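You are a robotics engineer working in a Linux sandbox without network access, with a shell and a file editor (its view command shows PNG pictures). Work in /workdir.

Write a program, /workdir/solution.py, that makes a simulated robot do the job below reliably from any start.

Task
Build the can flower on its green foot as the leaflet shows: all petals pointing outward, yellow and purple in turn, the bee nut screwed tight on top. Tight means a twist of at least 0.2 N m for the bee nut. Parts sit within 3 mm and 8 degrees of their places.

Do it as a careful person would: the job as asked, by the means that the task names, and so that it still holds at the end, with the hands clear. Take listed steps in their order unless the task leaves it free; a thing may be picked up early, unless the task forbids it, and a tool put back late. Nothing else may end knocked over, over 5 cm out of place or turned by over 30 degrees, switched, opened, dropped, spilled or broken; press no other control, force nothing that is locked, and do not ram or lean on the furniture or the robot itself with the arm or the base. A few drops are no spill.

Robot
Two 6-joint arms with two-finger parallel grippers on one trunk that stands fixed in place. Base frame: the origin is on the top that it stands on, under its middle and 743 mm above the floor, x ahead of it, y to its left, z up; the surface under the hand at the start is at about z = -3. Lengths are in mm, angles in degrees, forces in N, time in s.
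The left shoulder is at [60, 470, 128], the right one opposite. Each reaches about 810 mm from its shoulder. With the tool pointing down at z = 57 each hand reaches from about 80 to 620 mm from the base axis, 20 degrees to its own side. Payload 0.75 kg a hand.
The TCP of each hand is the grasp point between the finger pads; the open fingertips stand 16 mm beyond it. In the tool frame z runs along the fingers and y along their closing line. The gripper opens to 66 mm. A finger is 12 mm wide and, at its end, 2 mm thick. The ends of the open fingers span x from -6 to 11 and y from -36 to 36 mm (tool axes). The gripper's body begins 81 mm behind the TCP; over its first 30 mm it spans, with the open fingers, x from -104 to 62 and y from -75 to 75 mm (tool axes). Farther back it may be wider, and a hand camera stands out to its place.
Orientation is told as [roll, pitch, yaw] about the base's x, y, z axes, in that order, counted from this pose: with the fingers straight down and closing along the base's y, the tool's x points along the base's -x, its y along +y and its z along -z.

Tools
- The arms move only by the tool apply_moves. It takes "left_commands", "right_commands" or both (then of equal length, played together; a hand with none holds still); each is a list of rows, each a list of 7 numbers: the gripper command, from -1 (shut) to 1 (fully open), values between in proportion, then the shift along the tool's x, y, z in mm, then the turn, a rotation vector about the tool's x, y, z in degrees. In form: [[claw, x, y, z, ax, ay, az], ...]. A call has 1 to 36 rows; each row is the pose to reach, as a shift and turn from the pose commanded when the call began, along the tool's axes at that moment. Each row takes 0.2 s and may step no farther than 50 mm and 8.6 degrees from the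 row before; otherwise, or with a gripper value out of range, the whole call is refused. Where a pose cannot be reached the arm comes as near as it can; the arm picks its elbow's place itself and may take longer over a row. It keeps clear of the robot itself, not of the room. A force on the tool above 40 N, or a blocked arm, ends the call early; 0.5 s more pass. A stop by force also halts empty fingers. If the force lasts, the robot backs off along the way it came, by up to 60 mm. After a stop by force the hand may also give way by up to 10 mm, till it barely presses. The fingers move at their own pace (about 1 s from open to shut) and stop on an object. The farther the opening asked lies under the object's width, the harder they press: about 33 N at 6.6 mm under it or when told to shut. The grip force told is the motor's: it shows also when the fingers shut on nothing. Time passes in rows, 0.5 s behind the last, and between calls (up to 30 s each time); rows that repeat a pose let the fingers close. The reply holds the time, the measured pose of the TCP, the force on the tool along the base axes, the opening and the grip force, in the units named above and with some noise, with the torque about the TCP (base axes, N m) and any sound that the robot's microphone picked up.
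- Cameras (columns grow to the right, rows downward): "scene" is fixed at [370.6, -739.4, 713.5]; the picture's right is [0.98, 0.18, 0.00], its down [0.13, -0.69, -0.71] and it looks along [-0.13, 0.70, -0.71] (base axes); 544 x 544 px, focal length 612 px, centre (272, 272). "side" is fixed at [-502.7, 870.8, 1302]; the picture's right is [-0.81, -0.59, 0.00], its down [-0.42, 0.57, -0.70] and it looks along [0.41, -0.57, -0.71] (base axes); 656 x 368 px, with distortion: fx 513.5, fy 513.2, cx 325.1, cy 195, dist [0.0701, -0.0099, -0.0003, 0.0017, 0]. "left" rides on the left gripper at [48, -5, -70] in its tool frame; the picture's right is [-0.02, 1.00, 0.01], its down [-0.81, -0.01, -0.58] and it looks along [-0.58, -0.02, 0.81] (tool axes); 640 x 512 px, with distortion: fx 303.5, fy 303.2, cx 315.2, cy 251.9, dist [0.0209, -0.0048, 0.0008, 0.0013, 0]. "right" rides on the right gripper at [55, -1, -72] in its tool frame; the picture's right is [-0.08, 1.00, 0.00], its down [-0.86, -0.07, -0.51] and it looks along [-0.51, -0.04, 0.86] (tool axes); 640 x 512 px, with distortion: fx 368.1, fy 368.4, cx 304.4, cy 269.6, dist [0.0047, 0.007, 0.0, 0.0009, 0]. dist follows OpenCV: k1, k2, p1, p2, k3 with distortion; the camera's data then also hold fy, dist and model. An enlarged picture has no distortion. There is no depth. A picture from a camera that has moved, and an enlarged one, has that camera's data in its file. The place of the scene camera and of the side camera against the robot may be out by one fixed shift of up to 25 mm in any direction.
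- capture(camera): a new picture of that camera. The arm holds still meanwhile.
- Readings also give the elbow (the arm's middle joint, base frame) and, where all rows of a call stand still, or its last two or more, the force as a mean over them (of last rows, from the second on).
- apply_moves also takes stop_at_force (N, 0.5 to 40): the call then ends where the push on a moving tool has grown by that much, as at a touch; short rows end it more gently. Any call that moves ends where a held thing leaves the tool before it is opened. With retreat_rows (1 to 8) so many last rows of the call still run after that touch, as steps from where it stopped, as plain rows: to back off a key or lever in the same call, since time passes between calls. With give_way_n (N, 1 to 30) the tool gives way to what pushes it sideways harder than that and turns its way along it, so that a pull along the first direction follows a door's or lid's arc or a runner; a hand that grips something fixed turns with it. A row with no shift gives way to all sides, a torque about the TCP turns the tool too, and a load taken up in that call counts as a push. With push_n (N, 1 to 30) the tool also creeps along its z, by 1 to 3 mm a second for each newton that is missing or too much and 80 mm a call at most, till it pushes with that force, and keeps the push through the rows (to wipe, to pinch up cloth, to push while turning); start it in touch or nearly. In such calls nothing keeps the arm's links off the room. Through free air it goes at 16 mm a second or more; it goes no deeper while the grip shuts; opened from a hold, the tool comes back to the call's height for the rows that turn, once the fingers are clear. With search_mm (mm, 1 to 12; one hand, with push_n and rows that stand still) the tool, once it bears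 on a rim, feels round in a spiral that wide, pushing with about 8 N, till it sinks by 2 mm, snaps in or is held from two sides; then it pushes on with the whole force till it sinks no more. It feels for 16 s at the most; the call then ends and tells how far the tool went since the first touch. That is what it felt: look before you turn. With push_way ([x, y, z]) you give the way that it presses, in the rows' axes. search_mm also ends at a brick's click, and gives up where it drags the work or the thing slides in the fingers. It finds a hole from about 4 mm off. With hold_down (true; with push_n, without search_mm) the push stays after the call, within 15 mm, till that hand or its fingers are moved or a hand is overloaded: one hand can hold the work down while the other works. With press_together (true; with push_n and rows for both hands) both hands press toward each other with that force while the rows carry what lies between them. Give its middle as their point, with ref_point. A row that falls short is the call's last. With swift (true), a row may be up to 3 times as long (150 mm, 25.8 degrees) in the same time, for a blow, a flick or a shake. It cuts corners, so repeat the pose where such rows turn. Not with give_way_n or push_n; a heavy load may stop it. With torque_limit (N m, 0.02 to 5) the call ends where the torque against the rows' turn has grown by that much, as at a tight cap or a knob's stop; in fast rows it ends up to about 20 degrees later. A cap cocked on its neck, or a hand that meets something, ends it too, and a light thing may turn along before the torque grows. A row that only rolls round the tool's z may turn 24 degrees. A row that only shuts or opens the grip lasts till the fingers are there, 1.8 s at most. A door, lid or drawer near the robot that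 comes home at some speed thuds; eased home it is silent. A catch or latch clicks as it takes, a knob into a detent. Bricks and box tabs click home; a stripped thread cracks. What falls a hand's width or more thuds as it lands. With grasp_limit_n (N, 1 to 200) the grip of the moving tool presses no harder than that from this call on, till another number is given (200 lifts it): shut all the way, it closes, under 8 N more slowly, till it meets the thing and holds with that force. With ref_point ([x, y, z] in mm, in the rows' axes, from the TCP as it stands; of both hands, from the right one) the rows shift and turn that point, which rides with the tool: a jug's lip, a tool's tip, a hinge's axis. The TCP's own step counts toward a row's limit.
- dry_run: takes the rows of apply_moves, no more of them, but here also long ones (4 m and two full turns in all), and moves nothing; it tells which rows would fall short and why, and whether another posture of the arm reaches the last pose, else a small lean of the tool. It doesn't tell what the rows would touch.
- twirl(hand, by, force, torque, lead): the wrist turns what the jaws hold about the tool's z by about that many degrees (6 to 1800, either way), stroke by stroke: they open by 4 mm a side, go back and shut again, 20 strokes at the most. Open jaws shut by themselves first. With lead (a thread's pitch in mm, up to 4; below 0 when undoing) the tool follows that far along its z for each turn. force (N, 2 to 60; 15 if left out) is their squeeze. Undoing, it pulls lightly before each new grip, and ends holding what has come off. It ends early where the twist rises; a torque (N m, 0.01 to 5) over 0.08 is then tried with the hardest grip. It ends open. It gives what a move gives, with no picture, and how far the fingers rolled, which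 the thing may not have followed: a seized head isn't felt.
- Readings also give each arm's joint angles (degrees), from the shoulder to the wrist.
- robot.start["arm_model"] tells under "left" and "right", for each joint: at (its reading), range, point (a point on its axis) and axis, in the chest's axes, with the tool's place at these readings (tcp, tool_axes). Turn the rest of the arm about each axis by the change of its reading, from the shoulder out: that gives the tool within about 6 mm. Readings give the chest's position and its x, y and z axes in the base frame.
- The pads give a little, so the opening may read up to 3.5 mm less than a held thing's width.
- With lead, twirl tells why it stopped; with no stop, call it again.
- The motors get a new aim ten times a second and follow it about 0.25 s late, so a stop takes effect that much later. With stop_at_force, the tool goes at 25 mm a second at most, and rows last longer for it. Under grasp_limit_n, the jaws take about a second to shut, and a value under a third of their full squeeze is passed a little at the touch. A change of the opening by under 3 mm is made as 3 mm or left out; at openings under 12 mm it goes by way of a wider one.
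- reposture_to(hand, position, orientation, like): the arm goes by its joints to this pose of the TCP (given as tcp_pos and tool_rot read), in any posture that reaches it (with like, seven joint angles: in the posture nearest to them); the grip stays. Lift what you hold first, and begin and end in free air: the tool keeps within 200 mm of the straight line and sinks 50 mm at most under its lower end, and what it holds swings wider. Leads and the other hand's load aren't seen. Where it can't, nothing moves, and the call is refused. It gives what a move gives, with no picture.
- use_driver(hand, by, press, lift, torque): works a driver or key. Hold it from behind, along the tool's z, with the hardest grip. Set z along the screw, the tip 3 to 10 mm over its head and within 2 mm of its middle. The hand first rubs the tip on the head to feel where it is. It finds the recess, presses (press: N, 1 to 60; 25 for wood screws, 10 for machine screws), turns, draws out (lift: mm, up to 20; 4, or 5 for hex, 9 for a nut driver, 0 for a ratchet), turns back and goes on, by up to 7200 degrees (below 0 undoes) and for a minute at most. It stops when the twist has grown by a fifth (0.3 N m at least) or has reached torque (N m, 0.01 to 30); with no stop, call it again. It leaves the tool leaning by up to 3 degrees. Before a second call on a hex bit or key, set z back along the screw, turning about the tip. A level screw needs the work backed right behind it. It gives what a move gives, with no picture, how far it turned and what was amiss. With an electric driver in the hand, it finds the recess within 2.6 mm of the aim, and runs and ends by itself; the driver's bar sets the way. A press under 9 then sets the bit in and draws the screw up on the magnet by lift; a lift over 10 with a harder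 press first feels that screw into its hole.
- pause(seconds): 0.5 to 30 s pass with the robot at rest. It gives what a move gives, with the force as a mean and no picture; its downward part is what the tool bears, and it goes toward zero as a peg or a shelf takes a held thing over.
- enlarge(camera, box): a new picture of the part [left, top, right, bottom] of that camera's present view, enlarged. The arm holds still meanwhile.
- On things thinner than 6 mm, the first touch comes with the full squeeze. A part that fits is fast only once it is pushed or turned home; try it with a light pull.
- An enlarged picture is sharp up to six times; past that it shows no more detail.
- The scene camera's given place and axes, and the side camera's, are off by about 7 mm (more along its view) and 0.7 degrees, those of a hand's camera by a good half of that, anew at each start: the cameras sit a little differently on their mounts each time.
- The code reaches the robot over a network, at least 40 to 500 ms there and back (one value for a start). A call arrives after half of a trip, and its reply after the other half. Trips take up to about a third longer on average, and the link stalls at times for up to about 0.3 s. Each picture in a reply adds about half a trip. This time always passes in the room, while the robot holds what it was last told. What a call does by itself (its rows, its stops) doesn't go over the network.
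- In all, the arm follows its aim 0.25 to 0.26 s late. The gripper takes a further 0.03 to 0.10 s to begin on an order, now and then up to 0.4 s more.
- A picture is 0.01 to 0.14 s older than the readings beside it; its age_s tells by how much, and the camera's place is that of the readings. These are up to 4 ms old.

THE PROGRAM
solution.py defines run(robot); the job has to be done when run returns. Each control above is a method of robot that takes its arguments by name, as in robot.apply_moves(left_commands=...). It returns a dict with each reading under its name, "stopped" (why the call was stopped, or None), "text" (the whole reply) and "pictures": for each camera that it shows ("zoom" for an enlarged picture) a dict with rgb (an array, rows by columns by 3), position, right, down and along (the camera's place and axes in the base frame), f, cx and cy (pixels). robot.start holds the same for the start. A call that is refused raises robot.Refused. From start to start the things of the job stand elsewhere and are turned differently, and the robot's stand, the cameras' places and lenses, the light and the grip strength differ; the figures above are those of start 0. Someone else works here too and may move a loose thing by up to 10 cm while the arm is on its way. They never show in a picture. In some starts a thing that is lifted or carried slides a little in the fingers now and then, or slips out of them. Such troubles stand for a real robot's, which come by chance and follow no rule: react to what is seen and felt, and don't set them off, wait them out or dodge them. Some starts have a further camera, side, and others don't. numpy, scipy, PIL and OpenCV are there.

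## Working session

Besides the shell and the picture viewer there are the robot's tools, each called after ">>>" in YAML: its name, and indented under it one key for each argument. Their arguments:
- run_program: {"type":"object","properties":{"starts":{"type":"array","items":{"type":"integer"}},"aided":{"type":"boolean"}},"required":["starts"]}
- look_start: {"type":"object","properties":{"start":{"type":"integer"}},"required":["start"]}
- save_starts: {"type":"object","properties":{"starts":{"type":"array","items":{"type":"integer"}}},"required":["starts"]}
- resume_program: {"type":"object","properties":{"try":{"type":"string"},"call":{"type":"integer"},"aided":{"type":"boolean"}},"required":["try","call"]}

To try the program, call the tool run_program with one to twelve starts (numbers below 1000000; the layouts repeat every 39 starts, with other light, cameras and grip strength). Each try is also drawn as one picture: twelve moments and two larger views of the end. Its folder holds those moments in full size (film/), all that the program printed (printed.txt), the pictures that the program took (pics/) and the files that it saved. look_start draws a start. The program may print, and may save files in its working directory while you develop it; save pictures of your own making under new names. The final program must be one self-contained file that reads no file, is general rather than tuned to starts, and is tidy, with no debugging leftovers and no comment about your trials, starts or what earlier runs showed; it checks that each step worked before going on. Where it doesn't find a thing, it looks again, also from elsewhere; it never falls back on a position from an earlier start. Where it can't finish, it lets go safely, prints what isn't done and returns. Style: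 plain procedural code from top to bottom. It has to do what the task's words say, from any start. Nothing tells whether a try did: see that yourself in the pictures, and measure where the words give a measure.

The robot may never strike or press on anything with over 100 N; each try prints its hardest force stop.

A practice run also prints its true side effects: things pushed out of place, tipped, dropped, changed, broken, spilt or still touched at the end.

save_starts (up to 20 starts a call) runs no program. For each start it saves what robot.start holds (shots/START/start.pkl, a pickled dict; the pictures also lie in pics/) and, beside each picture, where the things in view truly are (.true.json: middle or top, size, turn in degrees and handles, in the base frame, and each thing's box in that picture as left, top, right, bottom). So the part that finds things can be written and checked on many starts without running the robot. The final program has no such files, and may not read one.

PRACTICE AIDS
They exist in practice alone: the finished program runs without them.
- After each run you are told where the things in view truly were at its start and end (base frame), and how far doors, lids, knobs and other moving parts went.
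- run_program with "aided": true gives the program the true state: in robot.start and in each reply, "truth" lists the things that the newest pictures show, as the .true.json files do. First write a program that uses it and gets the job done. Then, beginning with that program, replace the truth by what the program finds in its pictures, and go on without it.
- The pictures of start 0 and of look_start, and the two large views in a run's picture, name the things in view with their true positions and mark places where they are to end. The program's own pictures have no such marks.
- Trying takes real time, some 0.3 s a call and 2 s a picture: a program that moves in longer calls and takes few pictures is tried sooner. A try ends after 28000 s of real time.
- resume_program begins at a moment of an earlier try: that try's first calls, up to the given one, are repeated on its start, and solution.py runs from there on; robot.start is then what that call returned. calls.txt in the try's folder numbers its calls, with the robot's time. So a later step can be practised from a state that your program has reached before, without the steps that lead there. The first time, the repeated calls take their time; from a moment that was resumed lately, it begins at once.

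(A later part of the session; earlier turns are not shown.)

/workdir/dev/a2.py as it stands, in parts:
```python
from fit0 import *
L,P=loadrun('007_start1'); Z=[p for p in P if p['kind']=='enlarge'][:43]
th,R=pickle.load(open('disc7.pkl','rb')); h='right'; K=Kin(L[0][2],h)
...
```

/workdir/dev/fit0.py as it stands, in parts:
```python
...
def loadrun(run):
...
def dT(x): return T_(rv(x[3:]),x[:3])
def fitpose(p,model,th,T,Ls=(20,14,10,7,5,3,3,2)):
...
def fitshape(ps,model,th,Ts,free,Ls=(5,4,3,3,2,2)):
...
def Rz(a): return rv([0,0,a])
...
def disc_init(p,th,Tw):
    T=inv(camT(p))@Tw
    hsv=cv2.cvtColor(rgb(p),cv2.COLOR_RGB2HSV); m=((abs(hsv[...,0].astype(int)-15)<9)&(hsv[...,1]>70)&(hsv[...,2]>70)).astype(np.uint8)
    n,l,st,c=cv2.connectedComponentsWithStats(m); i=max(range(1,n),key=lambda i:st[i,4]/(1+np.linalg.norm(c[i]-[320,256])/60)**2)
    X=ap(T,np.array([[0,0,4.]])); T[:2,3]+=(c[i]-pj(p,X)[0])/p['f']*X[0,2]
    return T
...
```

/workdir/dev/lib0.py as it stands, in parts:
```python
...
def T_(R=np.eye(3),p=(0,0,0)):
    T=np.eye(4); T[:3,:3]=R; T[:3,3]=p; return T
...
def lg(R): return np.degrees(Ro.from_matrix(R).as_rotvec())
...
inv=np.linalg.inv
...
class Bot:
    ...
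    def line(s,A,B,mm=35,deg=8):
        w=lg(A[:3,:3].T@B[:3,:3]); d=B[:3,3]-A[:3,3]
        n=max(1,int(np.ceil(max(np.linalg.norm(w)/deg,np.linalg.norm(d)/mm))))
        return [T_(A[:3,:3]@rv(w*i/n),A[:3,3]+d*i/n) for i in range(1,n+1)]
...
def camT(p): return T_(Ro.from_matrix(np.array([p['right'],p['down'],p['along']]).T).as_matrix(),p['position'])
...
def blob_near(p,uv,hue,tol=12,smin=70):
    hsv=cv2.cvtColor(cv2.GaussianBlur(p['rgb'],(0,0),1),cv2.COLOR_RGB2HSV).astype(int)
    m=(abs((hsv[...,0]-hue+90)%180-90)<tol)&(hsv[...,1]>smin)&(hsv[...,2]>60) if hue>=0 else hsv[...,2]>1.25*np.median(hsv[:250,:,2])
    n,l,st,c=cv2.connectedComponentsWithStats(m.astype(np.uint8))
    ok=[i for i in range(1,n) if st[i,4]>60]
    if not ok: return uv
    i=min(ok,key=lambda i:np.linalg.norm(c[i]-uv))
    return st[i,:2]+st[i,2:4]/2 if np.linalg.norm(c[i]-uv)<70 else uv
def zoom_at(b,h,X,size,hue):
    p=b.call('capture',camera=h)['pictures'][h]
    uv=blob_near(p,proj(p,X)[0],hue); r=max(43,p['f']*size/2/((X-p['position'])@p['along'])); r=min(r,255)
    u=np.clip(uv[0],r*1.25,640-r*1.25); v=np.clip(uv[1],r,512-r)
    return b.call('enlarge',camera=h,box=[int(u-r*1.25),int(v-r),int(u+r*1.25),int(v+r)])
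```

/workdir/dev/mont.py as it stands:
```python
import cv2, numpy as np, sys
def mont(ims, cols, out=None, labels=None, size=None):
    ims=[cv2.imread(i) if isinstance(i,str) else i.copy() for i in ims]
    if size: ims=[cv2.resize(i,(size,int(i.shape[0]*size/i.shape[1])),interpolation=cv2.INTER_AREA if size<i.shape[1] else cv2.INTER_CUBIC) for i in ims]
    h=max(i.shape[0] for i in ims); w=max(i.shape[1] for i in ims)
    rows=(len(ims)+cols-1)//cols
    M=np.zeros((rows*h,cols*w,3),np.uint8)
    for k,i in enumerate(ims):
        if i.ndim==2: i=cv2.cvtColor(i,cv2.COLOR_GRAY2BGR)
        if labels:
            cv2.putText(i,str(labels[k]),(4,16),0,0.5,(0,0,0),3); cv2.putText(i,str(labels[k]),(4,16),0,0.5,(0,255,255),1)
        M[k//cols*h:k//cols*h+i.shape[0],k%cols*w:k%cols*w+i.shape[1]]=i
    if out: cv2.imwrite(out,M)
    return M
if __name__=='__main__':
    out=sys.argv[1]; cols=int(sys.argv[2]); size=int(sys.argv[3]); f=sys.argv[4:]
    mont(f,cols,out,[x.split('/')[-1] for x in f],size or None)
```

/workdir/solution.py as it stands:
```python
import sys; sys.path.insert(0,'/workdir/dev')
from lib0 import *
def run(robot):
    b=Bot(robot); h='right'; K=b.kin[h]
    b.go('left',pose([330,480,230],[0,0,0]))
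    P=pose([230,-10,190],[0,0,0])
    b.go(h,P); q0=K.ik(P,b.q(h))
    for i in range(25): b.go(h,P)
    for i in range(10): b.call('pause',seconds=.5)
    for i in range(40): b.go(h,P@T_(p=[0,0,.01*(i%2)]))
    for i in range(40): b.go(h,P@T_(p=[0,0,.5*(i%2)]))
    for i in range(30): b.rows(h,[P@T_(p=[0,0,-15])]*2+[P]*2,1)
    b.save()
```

View /workdir/view/a.png

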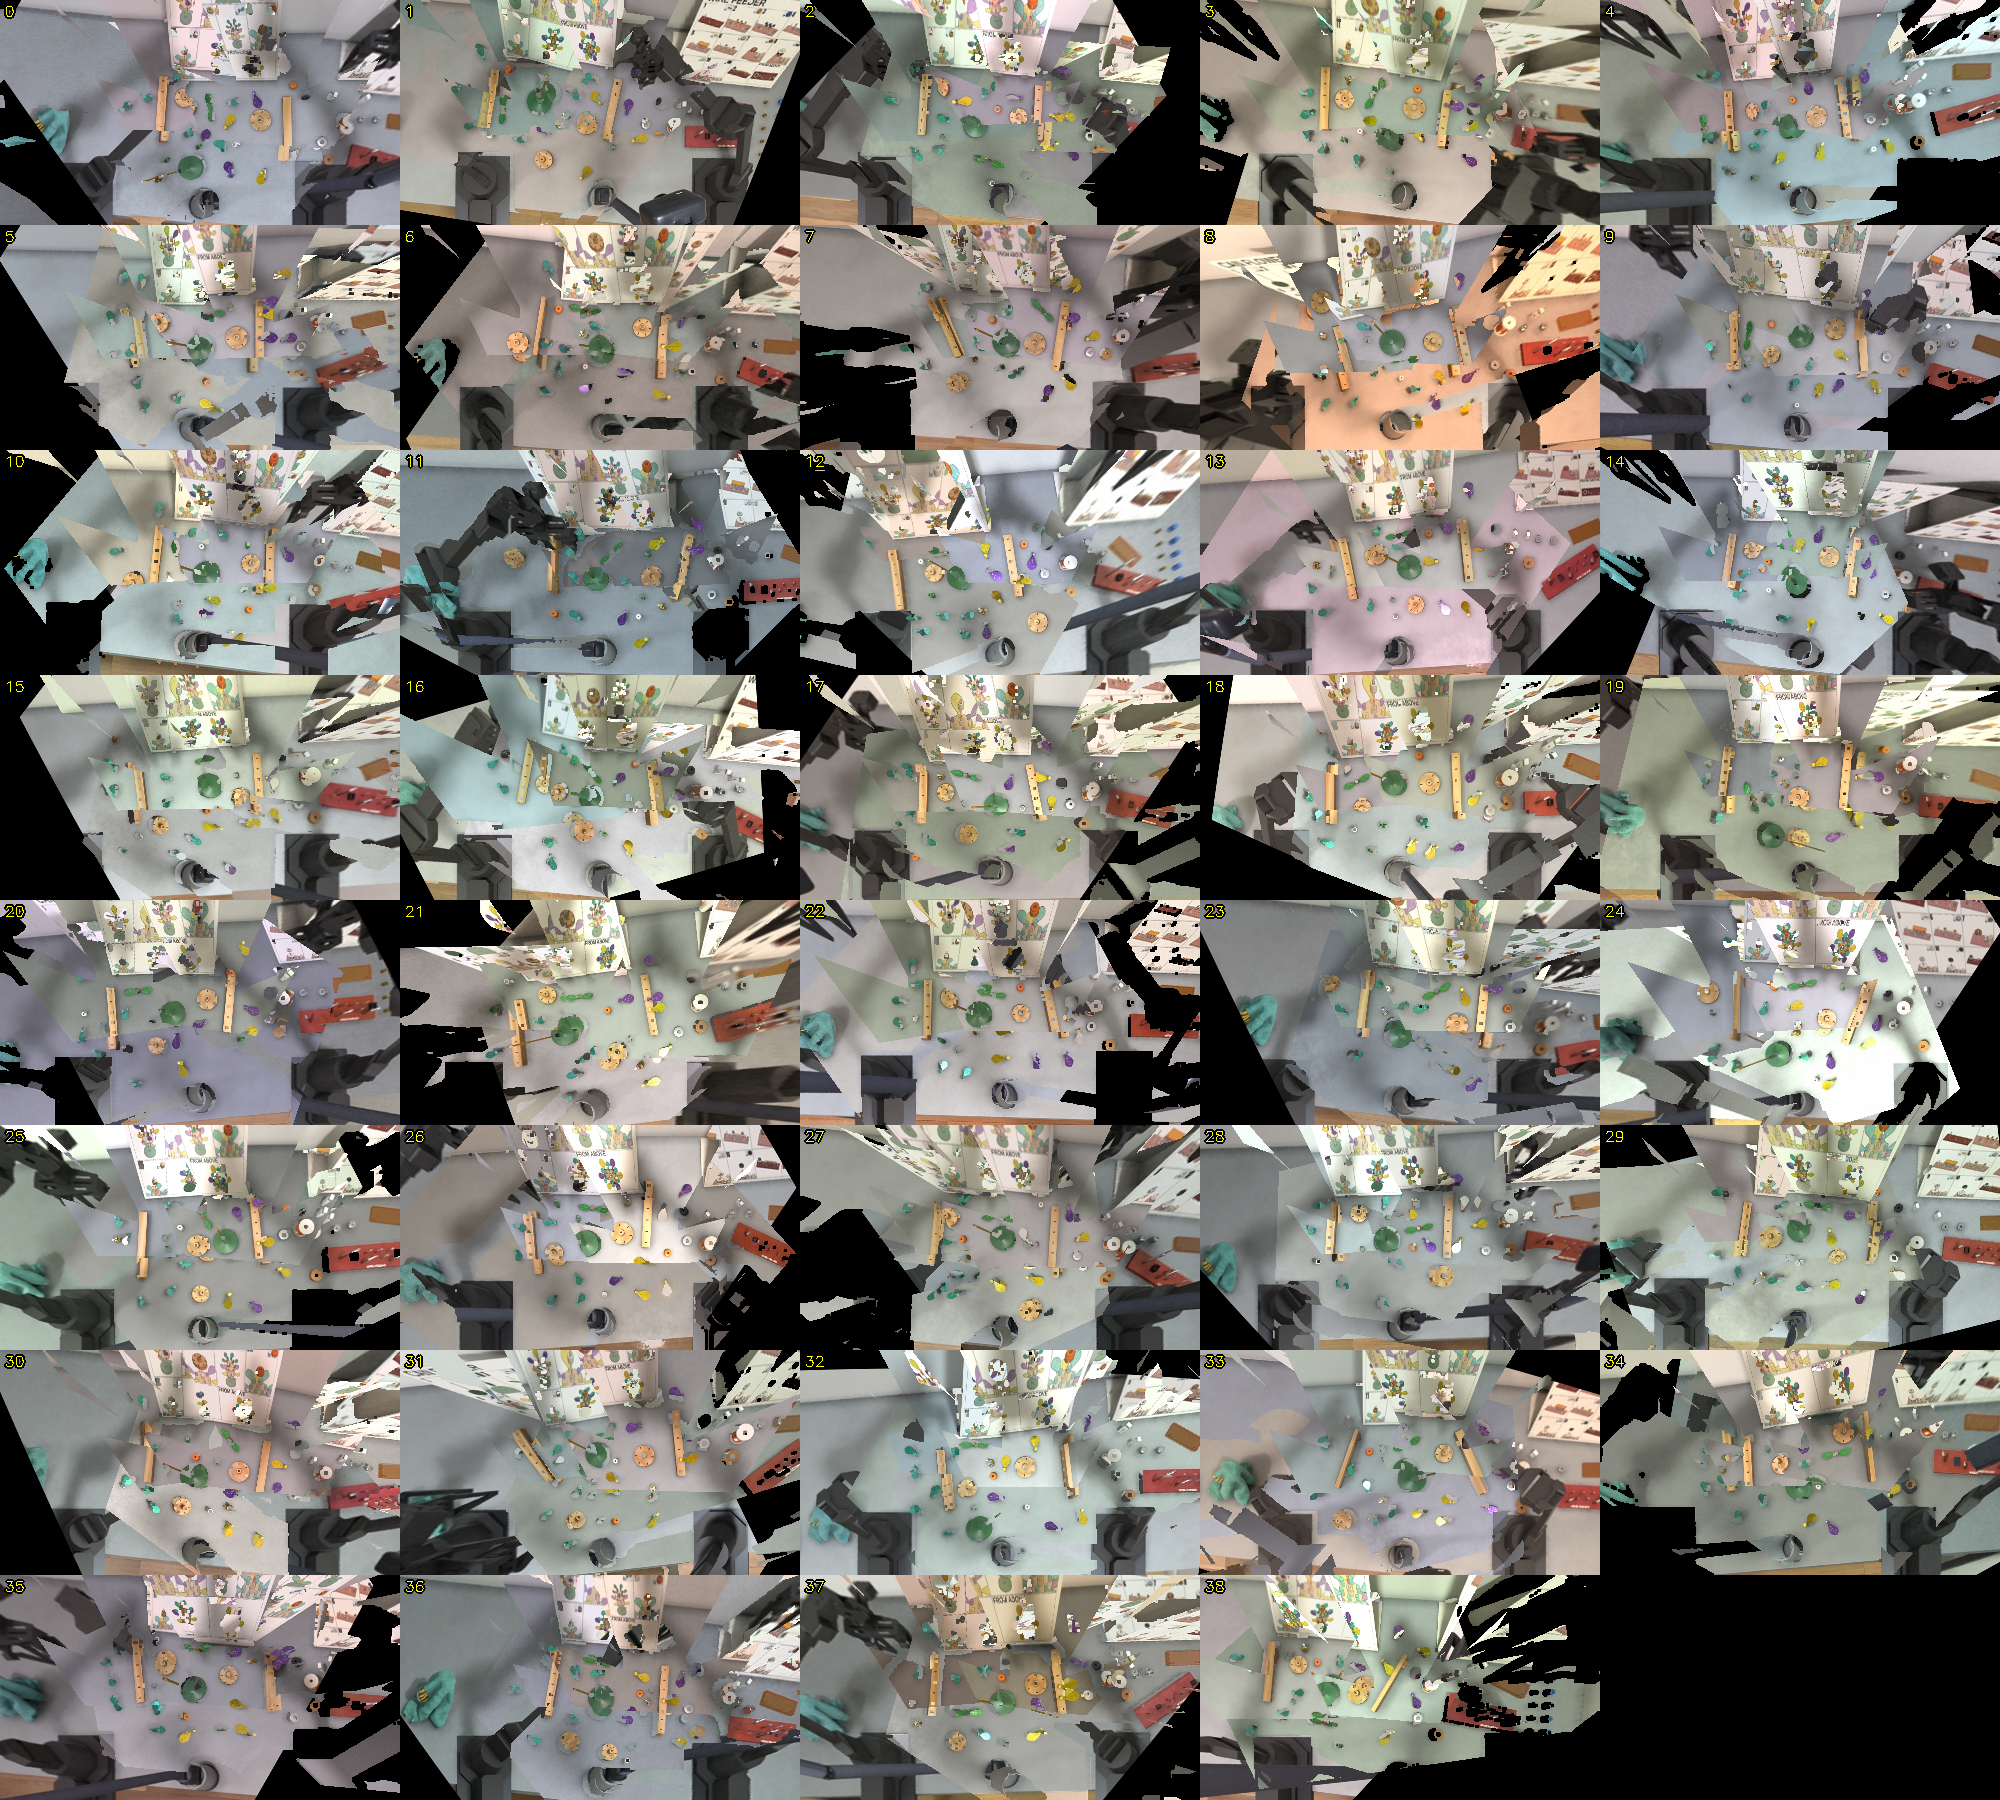

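```bash
cd /workdir && mkdir -p src
cat > src/00_head.py <<'E'
"""Builds the can flower with two arms and their hand cameras.

Lengths are in mm and angles in degrees. Poses are 4 x 4 matrices, in the base frame unless told otherwise.
"""
import itertools

import cv2
import numpy as np
from numpy.linalg import inv, norm
from scipy.optimize import least_squares
from scipy.spatial import ConvexHull, cKDTree
from scipy.spatial.transform import Rotation

HANDS = ("left", "right")
UP = np.array([0.0, 0.0, 1.0])

LINK = {}    # the robot and its latest readings
ARMS = {}    # for each hand: its command, friction and calibration
WORLD = {}   # what has been seen on the table
SHAPES = {}  # the models of the parts, at their present size


class Setback(Exception):
    """A step did not work; it may be tried again."""


# ---------------------------------------------------------------- geometry

def rot(vector):
    return Rotation.from_rotvec(np.radians(vector)).as_matrix()


def rot_vector(matrix):
    return np.degrees(Rotation.from_matrix(matrix).as_rotvec())


def frame(matrix=None, place=(0, 0, 0)):
    pose = np.eye(4)
    if matrix is not None:
        pose[:3, :3] = matrix
    pose[:3, 3] = place
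    return pose


def shift(x=0.0, y=0.0, z=0.0):
    return frame(None, (x, y, z))


def turn(axis, angle):
    """A turn about "x", "y" or "z"."""
    i, j = {"x": (1, 2), "y": (2, 0), "z": (0, 1)}[axis]
    pose = np.eye(4)
    pose[i, i] = pose[j, j] = np.cos(np.radians(angle))
    pose[j, i] = np.sin(np.radians(angle))
    pose[i, j] = -pose[j, i]
    return pose


def nudge(six):
    return frame(rot(six[3:6]), six[:3])


def six_of(pose):
    return np.r_[pose[:3, 3], rot_vector(pose[:3, :3])]


def moved(pose, points):
    return np.asarray(points) @ pose[:3, :3].T + pose[:3, 3]


def unit(vector):
    return vector / (norm(vector, axis=-1, keepdims=True) + 1e-12)


def wrap(angle, period=360.0):
    return (angle + period / 2) % period - period / 2


def bearing(vector):
    return np.degrees(np.arctan2(vector[1], vector[0]))


def angle_between(a, b):
    return np.degrees(np.arctan2(norm(np.cross(a, b)), np.dot(a, b)))


def aligned(pose, axis):
    """The pose turned the shortest way about its origin till its z runs along the axis."""
    swing = unit(np.cross(pose[:3, 2], axis)) * angle_between(pose[:3, 2], axis)
    return frame(rot(swing) @ pose[:3, :3], pose[:3, 3])


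def straight(start, end, step=12.0, swing=6.0):
    """Poses along the straight way from start (left out) to end."""
    way, twist = end[:3, 3] - start[:3, 3], rot_vector(start[:3, :3].T @ end[:3, :3])
    count = max(1, int(np.ceil(max(norm(way) / step, norm(twist) / swing))))
    return [frame(start[:3, :3] @ rot(twist * t), start[:3, 3] + way * t) for t in np.arange(1, count + 1) / count]


E
cat > src/10_arm.py <<'E'
# ---------------------------------------------------------------- the arms

JOINTS = [0, 1, 3, 4, 5, 6]
UPPER_ARM, FOREARM, HAND_LENGTH = np.array([59.55, 0.0, 300.0]), 300.0, 199.75
LOWEST = np.array([-165.0, -95.0, 26.0, -165.0, 14.0, -170.0])
HIGHEST = np.array([165.0, 66.0, 170.0, 165.0, 121.0, 170.0])
DEAD_BAND = np.array([0.13, 0.75, 0.35, 0.10, 0.10, 0.15])
FULL_GAP = 66.0


def set_up_arms(robot):
    LINK.update(robot=robot, last=robot.start)
    for hand in HANDS:
        model = robot.start["arm_model"][hand]
        side = np.sign(model["axis"][0][2])
        roll, pitch, yaw = 5 * np.round(np.array(robot.start[hand + "_tool_rot"]) / 5)
        ARMS[hand] = dict(
            shoulder=np.add(model["point"][1], np.round(robot.start["chest position"])),
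            signs=np.array([side, 1, 1, side, 1, side]), offsets=np.zeros(6), gap=FULL_GAP, load=None,
            command=told_pose(robot.start[hand + "_tcp_pos"], [roll, pitch, yaw]),
            bias=np.zeros(6), band=DEAD_BAND.copy())
        mount = inv(read_pose(hand)) @ camera_frame(robot.start["pictures"][hand])
        ARMS[hand].update(told_mount=mount, mount=mount)


def told_pose(place, angles):
    return frame(Rotation.from_euler("xyz", angles, degrees=True).as_matrix(), place) @ turn("y", 180)


def read_pose(hand):
    return told_pose(LINK["last"][hand + "_tcp_pos"], LINK["last"][hand + "_tool_rot"])


def camera_frame(picture):
    axes = np.array([picture["right"], picture["down"], picture["along"]]).T
    return frame(Rotation.from_matrix(axes).as_matrix(), picture["position"])


def other(hand):
    return HANDS[1 - HANDS.index(hand)]


def forward(hand, joints):
    q = joints * ARMS[hand]["signs"]
    elbow = shift(*ARMS[hand]["shoulder"]) @ turn("z", q[0]) @ turn("y", q[1]) @ shift(*UPPER_ARM)
    wrist = elbow @ turn("y", q[2]) @ shift(z=FOREARM) @ turn("z", q[3]) @ turn("y", q[4])
    return wrist @ turn("z", q[5]) @ shift(z=HAND_LENGTH)


def inverse(hand, poses):
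    """The joint angles, elbow up, for one pose or for a stack of them."""
    poses = np.asarray(poses)
    x, y, z = np.moveaxis(poses[..., :3, 3] - HAND_LENGTH * poses[..., :3, 2] - ARMS[hand]["shoulder"], -1, 0)
    upper, crook = norm(UPPER_ARM), np.arctan2(UPPER_ARM[0], UPPER_ARM[2])
    bend = np.arccos(np.clip((x * x + y * y + z * z - upper ** 2 - FOREARM ** 2) / (2 * upper * FOREARM), -1, 1))
    waist = np.arctan2(y, x)
    lean = np.arctan2(np.hypot(x, y), z) - np.arctan2(FOREARM * np.sin(bend), upper + FOREARM * np.cos(bend))
    forearm = Rotation.from_euler("ZY", np.stack([waist, lean + bend], -1)).as_matrix()
    rest = np.swapaxes(forearm, -1, -2) @ poses[..., :3, :3]
    joints = [waist, lean - crook, bend + crook, np.arctan2(rest[..., 1, 2], rest[..., 0, 2]),
              np.arccos(np.clip(rest[..., 2, 2], -1, 1)), np.arctan2(rest[..., 2, 1], -rest[..., 2, 0])]
    return np.degrees(np.stack(joints, -1)) * ARMS[hand]["signs"]


def joints_for(hand, poses):
    """The joint readings at which the tool truly has these poses."""
    return wrap(inverse(hand, poses) - ARMS[hand]["offsets"])


def pose_at(hand, joints):
    return forward(hand, joints + ARMS[hand]["offsets"])


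def joint_room(joints):
    return np.minimum(joints - LOWEST, HIGHEST - joints).min(-1)


def jacobian(hand, joints):
    back = inv(forward(hand, joints))
    return np.stack([six_of(back @ forward(hand, joints + step)) * 100 for step in np.eye(6) / 100], 1)


def read_joints(hand):
    """The joint readings, made finer by the reading of the tool's pose."""
    joints = np.array(LINK["last"][hand + "_joint angles"])[JOINTS]
    slope = jacobian(hand, joints)
    rest = six_of(inv(forward(hand, joints)) @ read_pose(hand))
    return joints + np.linalg.solve(slope.T @ slope + np.eye(6), slope.T @ rest)


def tool_pose(hand):
    return pose_at(hand, read_joints(hand))


def finger_gap(hand):
    return LINK["last"][hand + "_finger_gap"]


def call(name, **arguments):
    try:
        reply = getattr(LINK["robot"], name)(**arguments)
    except LINK["robot"].Refused as refusal:
        raise Setback(f"{name} was refused: {refusal}") from None
    if "left_tcp_pos" in reply:
        LINK["last"] = reply
    return reply


def rows_for(hand, poses):
    back, claw = inv(ARMS[hand]["command"]), 2 * ARMS[hand]["gap"] / FULL_GAP - 1
    return {hand + "_commands": [[float(claw)] + six_of(back @ pose).tolist() for pose in poses]}


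def send(hand, poses, **options):
    """Plays commanded poses as rows, and keeps track of where the command stands."""
    arm = ARMS[hand]
    for first in range(0, len(poses), 36):
        batch = poses[first:first + 36]
        reply = call("apply_moves", **rows_for(hand, batch), **options)
        arm["command"] = batch[-1]
        if reply["stopped"] or "out of reach" in reply["text"]:
            arm["command"] = read_pose(hand)
            raise Setback(reply["stopped"] or "the arm fell short")
    return reply


def follow(hand, path, rest=0, **options):
    """Leads the joints along a path, commanding each beyond its aim by what friction holds back."""
    arm = ARMS[hand]
    start = at = read_joints(hand)
    way, poses = np.zeros(6), []
    reach, swing = (140.0, 24.0) if options.get("swift") else (48.0, 8.3)
    for joints in path:
        way = np.clip(0.5 * way + (joints - at) / 0.08, -1, 1)
        order, at = joints - arm["bias"] + arm["band"] * way, joints
        poses += straight(poses[-1] if poses else arm["command"], forward(hand, order), reach, swing)
    send(hand, poses + poses[-1:] * rest, **options)
    return start, way


def learn_friction(hand, aim, way):
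    arm = ARMS[hand]
    miss = np.clip(read_joints(hand) - aim, -0.6, 0.6)
    arm["bias"] = np.clip(arm["bias"] + 0.55 * miss, -3.0, 3.0)
    arm["band"] = np.clip(arm["band"] - 0.06 * miss * way, 0.5 * DEAD_BAND, 1.8 * DEAD_BAND)


def glide(hand, goal, step=12.0, rest=1, free=True):
    """Moves the tool in a straight line. It is free if it is to touch nothing at the end."""
    path = joints_for(hand, straight(tool_pose(hand), goal, step))
    if joint_room(path).min() < -3 or np.abs(np.diff([read_joints(hand), *path], axis=0)).max() > 45:
        raise Setback("the way is out of reach")
    _, way = follow(hand, path, rest)
    if free:
        learn_friction(hand, path[-1], way)


def miss_of(hand, goal, point):
    """How far a point that rides with the tool lies from where the goal puts it."""
    return moved(tool_pose(hand), point) - moved(goal, point)


def settle(hand, goal, point=(0, 0, 12), across=0.6, along=1.2, tries=8):
    """Corrects the tool's pose till the point is where the goal puts it."""
    for _ in range(tries):
        miss = miss_of(hand, goal, point)
        if norm(miss[:2]) < across and abs(miss[2]) < along:
            return True
        glide(hand, goal, rest=0)
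    return False


def set_gap(hand, gap, **options):
    ARMS[hand]["gap"] = float(np.clip(gap, 0, FULL_GAP))
    return send(hand, [ARMS[hand]["command"]], **options)


def swing_path(hand, start, end):
    """A straight way in joint space, in steps of one row."""
    poses = [forward(hand, start + (end - start) * t) for t in np.linspace(0, 1, 7)]
    steps = np.array([six_of(inv(a) @ b) for a, b in zip(poses, poses[1:])])
    count = int(6 * max(norm(steps[:, :3], axis=1).max() / 45, norm(steps[:, 3:], axis=1).max() / 16)) + 1
    return [start + (end - start) * t for t in np.arange(1, count + 1) / count]


E
cat > dev/build.sh <<'E'
#!/bin/bash
cd /workdir && cat src/*.py > main.py && python3 -m py_compile main.py
E
cat > dev/use.sh <<'E'
#!/bin/bash
cd /workdir && dev/build.sh && cat main.py dev/hooks.py dev/$1.py > solution.py && python3 -m py_compile solution.py
E
cat > dev/hooks.py <<'E'

# ======== development hooks
import pickle, time, os
np.set_printoptions(precision=2, suppress=True, linewidth=200)
LOG = []; COUNT = dict(calls=0, pics=0); T0 = time.time()
_call = call
def call(name, **k):
    if not LOG: LOG.append(('start', None, {a: b for a, b in LINK['robot'].start.items() if a != 'pictures'}, {}))
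    r = _call(name, **k); COUNT['calls'] += 1
    d = {a: b for a, b in r.items() if a != 'pictures'}
    if r.get('pictures'):
        COUNT['pics'] += 1; d['npic'] = COUNT['pics']; d['q'] = {h: read_joints(h) for h in HANDS}
        d['pictures'] = {c: {a: b for a, b in p.items() if a != 'rgb'} for c, p in r['pictures'].items()}
    if 'truth' in r: LINK['truth'] = r['truth']
    LOG.append((name, k, d, {h: ARMS[h]['command'] for h in HANDS}))
    return r
def save_log(): pickle.dump(LOG, open('log.pkl', 'wb'))
E
cat > dev/e1.py <<'E'
import sys; sys.path.insert(0,'/workdir/dev')
import lib0
def go(h,T,rest=3):
    q=joints_for(h,T); assert joint_room(q)>0,q
    _,w=follow(h,swing_path(h,read_joints(h),q),rest,swift=True); learn_friction(h,q,w)
def view(h,X,rpy,dist,up=-0.3):
    T=told_pose([0,0,0],rpy); Tc=T@ARMS[h]['mount']; d=unit(Tc[:3,2]+up*Tc[:3,1]); T[:3,3]=X-d*dist-Tc[:3,3]; return T
class B:
    call=staticmethod(call)
BOX=np.array([[x,y,z] for x in(-104,-50,0,62) for y in(-75,0,75) for z in(-65,-120)]+[[0,y,16] for y in(-38,0,38)])
def safe(T):
    P=moved(T,BOX); return P[:,2].min()>35 and not ((np.hypot(P[:,0]-383,P[:,1]-240)<60)&(P[:,2]<175)).any() and not (P[:,0]-P[:,2]*.4>490).any() and np.hypot(P[:,0],P[:,1]).min()>90
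def visit(h,name,X,size,hue,n,d0,d1,rng):
    X=np.array(X,float); Ts=[]
    for i in range(20000):
        T=view(h,X,[rng.uniform(-30,30),rng.uniform(-45,30),rng.uniform(-180,180)],rng.uniform(d0,d1))
        if joint_room(joints_for(h,T))>5 and safe(T) and abs(joints_for(h,T)[3])<70: Ts.append(T)
        if len(Ts)==n: break
    Ts.sort(key=lambda T:joints_for(h,T)[5]*(-1 if read_joints(h)[5]>0 else 1))
    for T in Ts:
        def ok(a,b): return all(safe(pose_at(h,a+(b-a)*t)) for t in np.linspace(.1,1,20))
        a,b=read_joints(h),joints_for(h,T)
        if not ok(a,b):
            up=np.array([0,-18,0,0,0,0])
            if not(ok(a+up,b+up) and ok(b+up,b)): continue
            follow(h,swing_path(h,a,a+up)+swing_path(h,a+up,b+up),swift=True)
        go(h,T); lib0.zoom_at(B,h,X,size,hue); LOG[-1][2]['pictures']['zoom']['tag']=name
def run(robot):
    set_up_arms(robot); rng=np.random.default_rng(0)
    try:
        h='right'; ARMS[h]['offsets']=np.array([-1.6,-.24,-.15,4.17,-.53,-6.91])
        go('left',told_pose([330,480,230],[0,0,0]))
        P=told_pose([230,-10,150],[0,0,0]); go(h,P)
        for i in range(8):
            G=shift(*rng.normal(0,15,3))@P; glide(h,G); o=[miss_of(h,G,(0,0,12))]
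            for j in range(5): glide(h,G,rest=0); o.append(miss_of(h,G,(0,0,12)))
            o=np.array(o); print(norm(o[:,:2],axis=1),o[:,2],ARMS[h]['band'])
        visit(h,'disc',[282,61,10],110,14,8,160,260,rng)
        visit(h,'purple',[360,-95,8],85,135,10,140,200,rng)
        visit(h,'bead',[190,-42,10],40,60,5,130,170,rng)
        visit(h,'bee',[300,150,14],60,-5,6,150,220,rng)
        go(h,told_pose([250,-250,200],[0,0,0]))
        h='left'
        visit(h,'disc',[282,61,10],110,14,6,170,260,rng)
        visit(h,'sdisc',[139,231,10],100,14,7,150,220,rng)
        visit(h,'foot',[383,240,60],190,-5,7,230,300,rng)
        visit(h,'leaves',[338,381,5],140,60,7,160,220,rng)
        visit(h,'spacer',[233,445,6],50,-1,4,130,170,rng)
        visit(h,'teal',[405,570,9],70,86,9,130,190,rng)
        visit(h,'dome',[499,371,5],50,10,4,140,190,rng)
    finally: save_log()
E
sed -i 's/    if not ok: return uv/    if not ok or hue==-5: return uv/' dev/lib0.py; chmod +x dev/*.sh; dev/use.sh e1
```

```text
(no output)
```

>>> run_program:
  starts: [1]
  aided: true

```text
start 1: the program crashed; ended at 174 s after 204 calls; force stops 0; side effects: none; picture: runs/011_start1/film.png
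truly, at the start (base frame, mm): flower foot middle [383.0, 240.0, 73.0], turned -94.0 degrees; long stem bead middle [190.0, -42.0, 10.0], turned 39.0 degrees; pair of leaves middle [338.0, 381.0, 5.0], turned -178.0 degrees; long stem bead middle [401.0, 143.0, 10.0], turned -24.0 degrees; large slotted disc middle [282.0, 61.0, 10.0], turned 6.0 degrees; spacer bead middle [233.0, 445.0, 6.0], turned 99.0 degrees; small slotted disc middle [139.0, 231.0, 10.0], turned 94.0 degrees; domed bead middle [499.0, 371.0, 5.0], turned -84.0 degrees; large petal middle [223.0, -149.0, 1.0], turned -68.0 degrees; large petal middle [259.0, 235.0, 1.0], turned 53.0 degrees; large petal middle [86.0, 66.0, 1.0], turned -32.0 degrees; large petal middle [489.0, -116.0, 1.0], turned 12.0 degrees; large petal middle [384.0, 33.0, 1.0], turned 45.0 degrees; large petal middle [362.0, -95.0, 1.0], turned -5.0 degrees; small petal middle [270.0, 517.0, 9.0], turned 102.0 degrees; small petal middle [405.0, 570.0, 9.0], turned 48.0 degrees
truly, at the end (base frame, mm): flower foot middle [383.0, 240.0, 73.0], turned -94.0 degrees; long stem bead middle [190.0, -42.0, 10.0], turned 39.0 degrees; pair of leaves middle [338.0, 381.0, 5.0], turned -178.0 degrees; long stem bead middle [401.0, 143.0, 10.0], turned -24.0 degrees; large slotted disc middle [282.0, 61.0, 10.0], turned 6.0 degrees; spacer bead middle [233.0, 445.0, 6.0], turned 99.0 degrees; small slotted disc middle [139.0, 231.0, 10.0], turned 94.0 degrees; domed bead middle [499.0, 371.0, 5.0], turned -84.0 degrees; large petal middle [223.0, -149.0, 1.0], turned -68.0 degrees; large petal middle [259.0, 235.0, 1.0], turned 53.0 degrees; large petal middle [86.0, 66.0, 1.0], turned -32.0 degrees; large petal middle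 [489.0, -116.0, 1.0], turned 12.0 degrees; large petal middle [384.0, 33.0, 1.0], turned 45.0 degrees; large petal middle [362.0, -95.0, 1.0], turned -5.0 degrees; small petal middle [405.0, 570.0, 9.0], turned 48.0 degrees; small petal middle [390.0, 109.0, 9.0], turned 177.0 degrees
[2.22 1.88 1.43 0.86 0.22 0.68] [-2.96  0.37  0.33 -0.46 -0.04 -0.17] [0.11 0.83 0.43 0.09 0.18 0.13]
[0.38 0.24 0.82 0.88 0.66 0.6 ] [ 0.75 -0.45 -0.29 -0.29 -0.28 -0.09] [0.12 0.83 0.44 0.1  0.18 0.15]
[1.54 1.37 1.21 0.34 0.87 0.95] [-0.35  0.15  0.32  0.08  0.48  0.99] [0.14 0.84 0.45 0.12 0.18 0.19]
[1.41 1.16 0.49 0.83 0.81 0.41] [-1.07 -1.19  0.83  0.67  0.53 -0.69] [0.16 0.86 0.45 0.11 0.17 0.2 ]
[0.47 0.58 0.41 0.45 0.41 0.41] [ 0.55 -1.08 -0.58 -0.38 -0.38 -0.38] [0.18 0.85 0.46 0.11 0.18 0.17]
[2.27 1.04 0.06 0.22 0.44 0.79] [ 1.18 -0.42  0.5  -1.01 -0.71  2.21] [0.17 0.86 0.45 0.12 0.14 0.16]
[0.7  0.96 1.11 1.26 0.65 1.28] [-0.81  0.35 -0.04 -0.03  0.99 -1.69] [0.18 0.9  0.5  0.12 0.18 0.16]
[0.92 0.18 0.45 0.49 1.42 0.66] [2.8  0.16 0.07 0.03 0.08 0.14] [0.17 0.88 0.5  0.09 0.18 0.16]
Traceback (most recent call last):
  File "solution.py", line 349, in run
    visit(h,'spacer',[233,445,6],50,-1,4,130,170,rng)
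    ~~~~~^^^^^^^^^^^^^^^^^^^^^^^^^^^^^^^^^^^^^^^^^^^^
  File "solution.py", line 328, in visit
    go(h,T); lib0.zoom_at(B,h,X,size,hue); LOG[-1][2]['pictures']['zoom']['tag']=name
    ~~^^^^^
  File "solution.py", line 306, in go
    _,w=follow(h,swing_path(h,read_joints(h),q),rest,swift=True); learn_friction(h,q,w)
        ~~~~~~^^^^^^^^^^^^^^^^^^^^^^^^^^^^^^^^^^^^^^^^^^^^^^^^^^
  File "solution.py", line 236, in follow
    send(hand, poses + poses[-1:] * rest, **options)
    ~~~~^^^^^^^^^^^^^^^^^^^^^^^^^^^^^^^^^^^^^^^^^^^^
  File "solution.py", line 222, in send
    raise Setback(reply["stopped"] or "the arm fell short")
<run_path>.Setback: the arm fell short
```

```bash
cd /workdir/dev && python3 - <<'E'
from fit0 import *
from mont import mont
L,P=loadrun('011_start1')
print([l for l in L[-1][2]['text'].split('\n') if 'out of' in l or 'left_j' in l or 'left_tcp' in l or 'left_tool' in l], len(L[-1][1]['left_commands']))
Z=[p for p in P if p['kind']=='enlarge']; print([(i,p['tag']) for i,p in enumerate(Z)])
idx=[i for i,p in enumerate(Z) if p['tag'] not in('disc','sdisc')]
mont([Z[i]['file'] for i in idx],8,'../view/a.png',idx,size=200)
E
```

```text
['left_tcp_pos: [219.2, 421.1, 57.9]', 'left_tool_rot: [-4.1, 5.7, -120.2]', 'left_joint angles: [24.5, -24.5, 0.0, 148.9, -7.2, 59.3, -91.7]', "left hand out of reach, approached as far as the arm can: row 5 (row 5: the arm would meet the robot's body; short by 3.0 mm and 2.0 degrees)"] 10
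[(0, 'disc'), (1, 'disc'), (2, 'disc'), (3, 'disc'), (4, 'disc'), (5, 'disc'), (6, 'disc'), (7, 'purple'), (8, 'purple'), (9, 'purple'), (10, 'purple'), (11, 'purple'), (12, 'purple'), (13, 'purple'), (14, 'purple'), (15, 'purple'), (16, 'purple'), (17, 'bead'), (18, 'bead'), (19, 'bead'), (20, 'bead'), (21, 'bead'), (22, 'disc'), (23, 'disc'), (24, 'disc'), (25, 'disc'), (26, 'disc'), (27, 'disc'), (28, 'sdisc'), (29, 'sdisc'), (30, 'sdisc'), (31, 'sdisc'), (32, 'sdisc'), (33, 'sdisc'), (34, 'sdisc'), (35, 'foot'), (36, 'foot'), (37, 'foot'), (38, 'foot'), (39, 'foot'), (40, 'foot'), (41, 'foot'), (42, 'leaves'), (43, 'leaves'), (44, 'leaves'), (45, 'leaves'), (46, 'leaves'), (47, 'leaves'), (48, 'leaves')]
```

View /workdir/view/a.png

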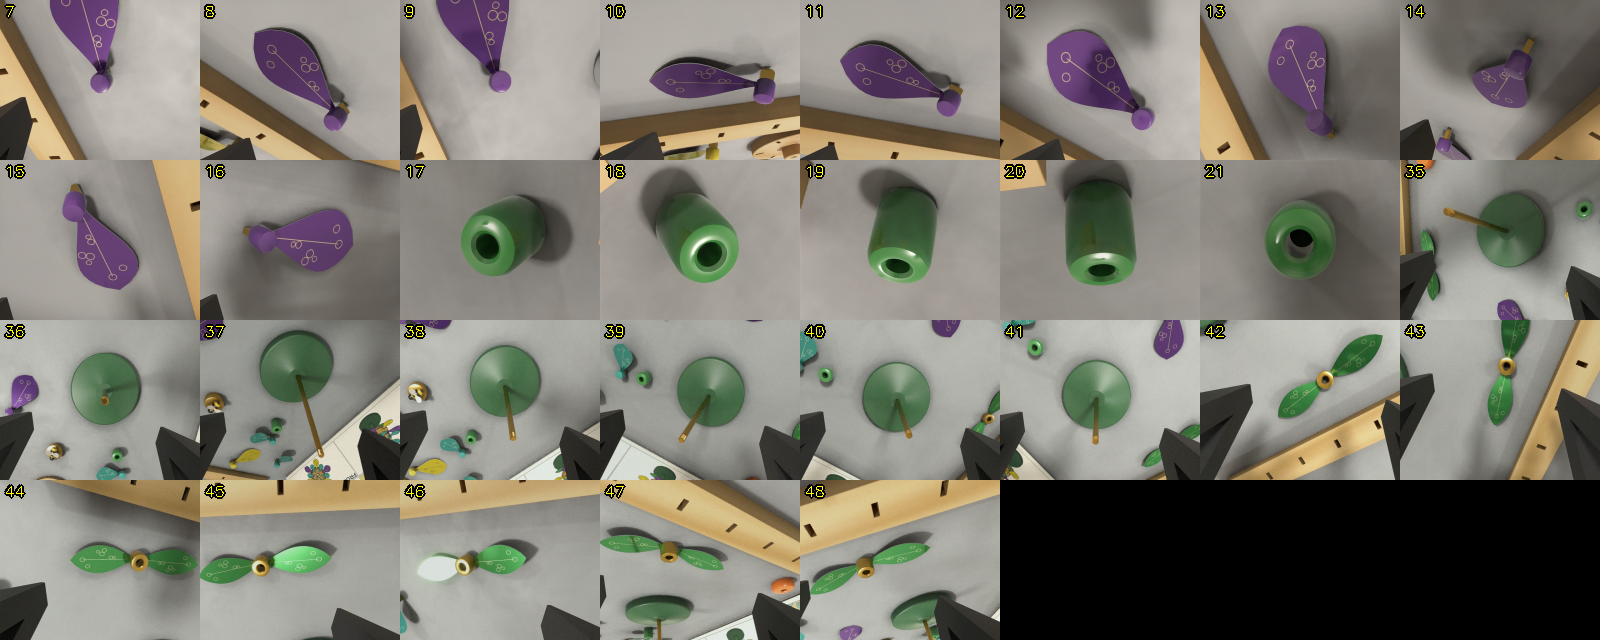

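```bash
cd /workdir/dev && export OMP_NUM_THREADS=1 && cat > a5.py <<'E'
from fit0 import *
import sys; sys.path.insert(0,'..')
import main as M
L,P=loadrun('011_start1'); Z=[p for p in P if p['kind']=='enlarge']
class Rb: start=pickle.load(open('../shots/1/start.pkl','rb'))
M.set_up_arms(Rb); s=.969
L7,P7=loadrun('007_start1'); Z7=[dict(p,tag='disc') for p in P7 if p['kind']=='enlarge'][:30:2]
big=dict(R=42,c=.6,h=10,b=.55,r=10,c2=1,H=22,ri=4.43,rh=3.4,ch=1.2,s0=29.77,s1=38.23,w=1.73)
TH={'disc':big,'sdisc':dict(big,R=36,s0=23.77,s1=32.23)}; W={'disc':T_(Rz(6),[282,61,-1]),'sdisc':T_(Rz(94),[139,231,-1])}
obs=[]
for tag in TH:
    th={k:v*s for k,v in TH[tag].items()}; ps=[p for p in Z+Z7 if p['tag']==tag]; Ts=[]
    for p in ps:
        T0=disc_init(p,th,W[tag])
        T,f,e=max((fitpose(p,disc,th,shift(p,disc,th,T0@T_(Rz(a),[0,0,z]),blur=3)[0],(10,7,5,3,3,2)) for a in (0,-4,4)+((26,30,34) if tag=='sdisc' else ()) for z in (-5,5)),key=lambda r:r[1]); Ts.append(T)
    if tag=='sdisc': th,Ts=fitshape(ps,disc,th,Ts,['s0','s1','w','H','r','b'],(5,4,3,2,2)); print({k:round(v/s,2) for k,v in th.items()})
    for p,T in zip(ps,Ts):
        T,f,e=fitpose(p,disc,th,T,(3,2,2)); print(round(f,2),end=' ')
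        if f>.7: obs.append((tag,p['cam'],M.inverse(p['cam'],camT(p)@inv(M.ARMS[p['cam']]['told_mount'])),T))
def res(x):
    x=x.reshape(-1,6); o=[]
    for tag,h,q,T in obs:
        i=M.HANDS.index(h); E=inv(W[tag]@dT(x[4+(tag=='sdisc')]))@M.forward(h,q+x[i])@dT(x[2+i])@M.ARMS[h]['told_mount']@T_(T[:3,:3],T[:3,3]*(1+x[6,0]/100))
        o.append(np.r_[E[:3,3],lg(E[:3,:3])*3])
    return np.r_[np.ravel(o),x[:2].ravel()*.02,(x[2:4]*[.1,.1,.1,.5,.5,.5]).ravel(),(x[4:6]*[0,0,0,30,30,0]).ravel(),(x[4,2]-x[5,2])*10,x[6]*.01]
r=least_squares(res,np.zeros(42)); x=r.x.reshape(-1,6); print('\n',x,r.fun[:6*len(obs)].reshape(-1,6).std(0))
pickle.dump({h:(x[i],dT(x[2+i])) for i,h in enumerate(M.HANDS)},open('cal1.pkl','wb'))
E
python3 a5.py
```

```text
0.89 0.89 0.89 0.87 0.9 0.8 0.93 0.83 0.81 0.87 0.88 0.73 0.91 0.86 0.88 0.88 0.84 0.89 0.85 0.9 0.89 0.36 0.33 0.88 0.91 0.93 0.92 0.92 {'R': 36.0, 'c': 0.6, 'h': 10.0, 'b': 0.56, 'r': 10.01, 'c2': 1.0, 'H': 21.99, 'ri': 4.43, 'rh': 3.4, 'ch': 1.2, 's0': 23.79, 's1': 32.23, 'w': 1.72}
0.94 0.82 0.9 0.94 0.85 0.92 0.95 
 [[-1.37 -0.17 -0.1   2.85  0.06  2.88]
 [-1.55 -0.76  0.25  4.22 -0.39 -7.55]
 [ 2.89  3.14 -3.87  0.47 -0.29 -0.  ]
 [ 1.01  0.19 -0.59  0.12  0.03 -0.01]
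 [ 4.7   0.61  3.21 -0.01 -0.02 -0.27]
 [-2.1  -3.23  3.2  -0.01  0.   -0.35]
 [-0.72  0.    0.    0.    0.    0.  ]] [0.46 0.65 0.48 0.6  0.56 2.63]
```

```bash
cd /workdir/dev && export OMP_NUM_THREADS=1 && cat >> a5.py <<'E'
for o,e in zip(obs,r.fun.reshape(-1)[:6*len(obs)].reshape(-1,6)): print(o[0],o[1],o[2].round(),e/[1,1,1,3,3,3])
pickle.dump(obs,open('obs11.pkl','wb'))
E
python3 a5.py | tail -34
```

```text
 [-0.72  0.    0.    0.    0.    0.  ]] [0.46 0.65 0.48 0.6  0.56 2.63]
disc right [ 64.  35.  65.   4.  68. 163.] [-0.13  0.72  0.25 -0.02 -0.1  -0.06]
disc right [ 59.  28.  69.  12.  67. 158.] [-0.05  0.02  0.25 -0.02 -0.18 -0.06]
disc right [71. 24. 72. -2. 68. 64.] [-0.52 -0.13 -0.08 -0.09 -0.11 -0.07]
disc right [ 76.  26.  79. -16.  58.  51.] [-0.11 -0.38 -0.44 -0.19 -0.03 -0.17]
disc right [ 85.  53.  36. -34.  98. -20.] [ 0.33  0.86  0.07 -0.27  0.15 -0.15]
disc right [ 80.  52.  31. -26. 101. -75.] [ 0.32  0.89  0.22 -0.2   0.06 -0.04]
disc right [ 72.   4. 106. -21.  39. -90.] [ 0.41 -1.34 -1.21 -0.22 -0.2  -0.31]
disc left [ 72.  53.  37. -20. 114. -75.] [-0.46 -1.43  0.82  0.19  0.57 -0.34]
disc left [ 72.  -5. 124. -21.  34.  90.] [ 0.88 -0.87 -0.22  0.45 -0.52 -0.32]
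disc left [ 63.   2. 102.   3.  56. 114.] [-0.12 -0.59  0.05  0.37 -0.23 -0.74]
disc left [ 66.  37.  49.  -1. 102. 128.] [ 0.5  -0.19  1.01  0.29  0.17 -0.68]
disc left [ 51.   7. 108.  23.  47. 152.] [-1.31 -1.12 -0.56  0.04  0.02  4.75]
disc left [ 47.  23.  73.  20.  82. 165.] [ 0.12  0.32 -0.13 -0.02  0.1  -0.96]
disc right [ 65.  37.  55.   4.  76. 135.] [-0.12  0.4   0.69 -0.06 -0.16 -0.02]
disc right [ 72.  23.  83. -10.  51. 134.] [-0.06 -0.02 -0.37 -0.15 -0.23 -0.15]
disc right [ 69.  40.  55.  -4.  75. 112.] [ 0.02  0.35 -0.01 -0.07 -0.1  -0.03]
disc right [ 78.  32.  70. -20.  66. 110.] [ 0.02 -0.11 -0.26 -0.17 -0.02 -0.14]
disc right [ 74.  49.  32. -11.  94.  87.] [ 0.21  0.76  0.86 -0.11 -0.06  0.04]
disc right [ 76.  20.  89. -17.  47.  81.] [-0.22 -0.6  -0.74 -0.2  -0.08 -0.21]
disc right [63. 37. 63. 10. 69. 46.] [ 0.18  0.39 -0.13  0.03 -0.15 -0.04]
disc right [63. 38. 51. 10. 85. 36.] [-0.15  0.22  0.5   0.04 -0.15  0.03]
disc right [ 80.  46.  51. -26.  82.  15.] [ 0.43  0.74 -0.18 -0.25  0.13 -0.14]
disc right [ 51.  33.  65.  29.  80. -41.] [-0.    0.25  0.45  0.09 -0.25 -0.02]
disc right [ 70.  24.  77.  -4.  65. -26.] [-0.2  -0.18 -0.18 -0.13 -0.07 -0.12]
disc right [ 60.  36.  61.  15.  78. -55.] [ 0.23  0.52 -0.08  0.01 -0.14 -0.  ]
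disc right [ 52.  34.  63.  25.  80. -78.] [-0.18  0.54  0.31  0.08 -0.22 -0.04]
sdisc left [ 63.  -7. 120.   9.  74. 143.] [ 0.01 -0.24 -0.06  0.24 -0.06 -0.16]
sdisc left [ 88.   1. 115. -11.  81. 120.] [-0.77 -0.18  0.66  0.25 -0.29  0.14]
sdisc left [ 58.  -6. 121.  13.  77.  48.] [ 0.41 -0.4  -0.18  0.08  0.1  -0.18]
sdisc left [ 43. -28. 142.  26.  65.   2.] [ 0.33  0.78 -0.41 -0.25  0.16 -0.19]
sdisc left [ 89. -21. 142. -19.  55. -12.] [-1.1  -0.48 -0.03 -0.16  0.    0.18]
sdisc left [ 84. -58. 157. -14.  53. -28.] [ 0.6  -0.64 -0.12 -0.45 -0.02  0.37]
sdisc left [ 41. -36. 148.  24.  59. -68.] [ 0.52  1.16 -0.76 -0.26  0.17 -0.16]
```

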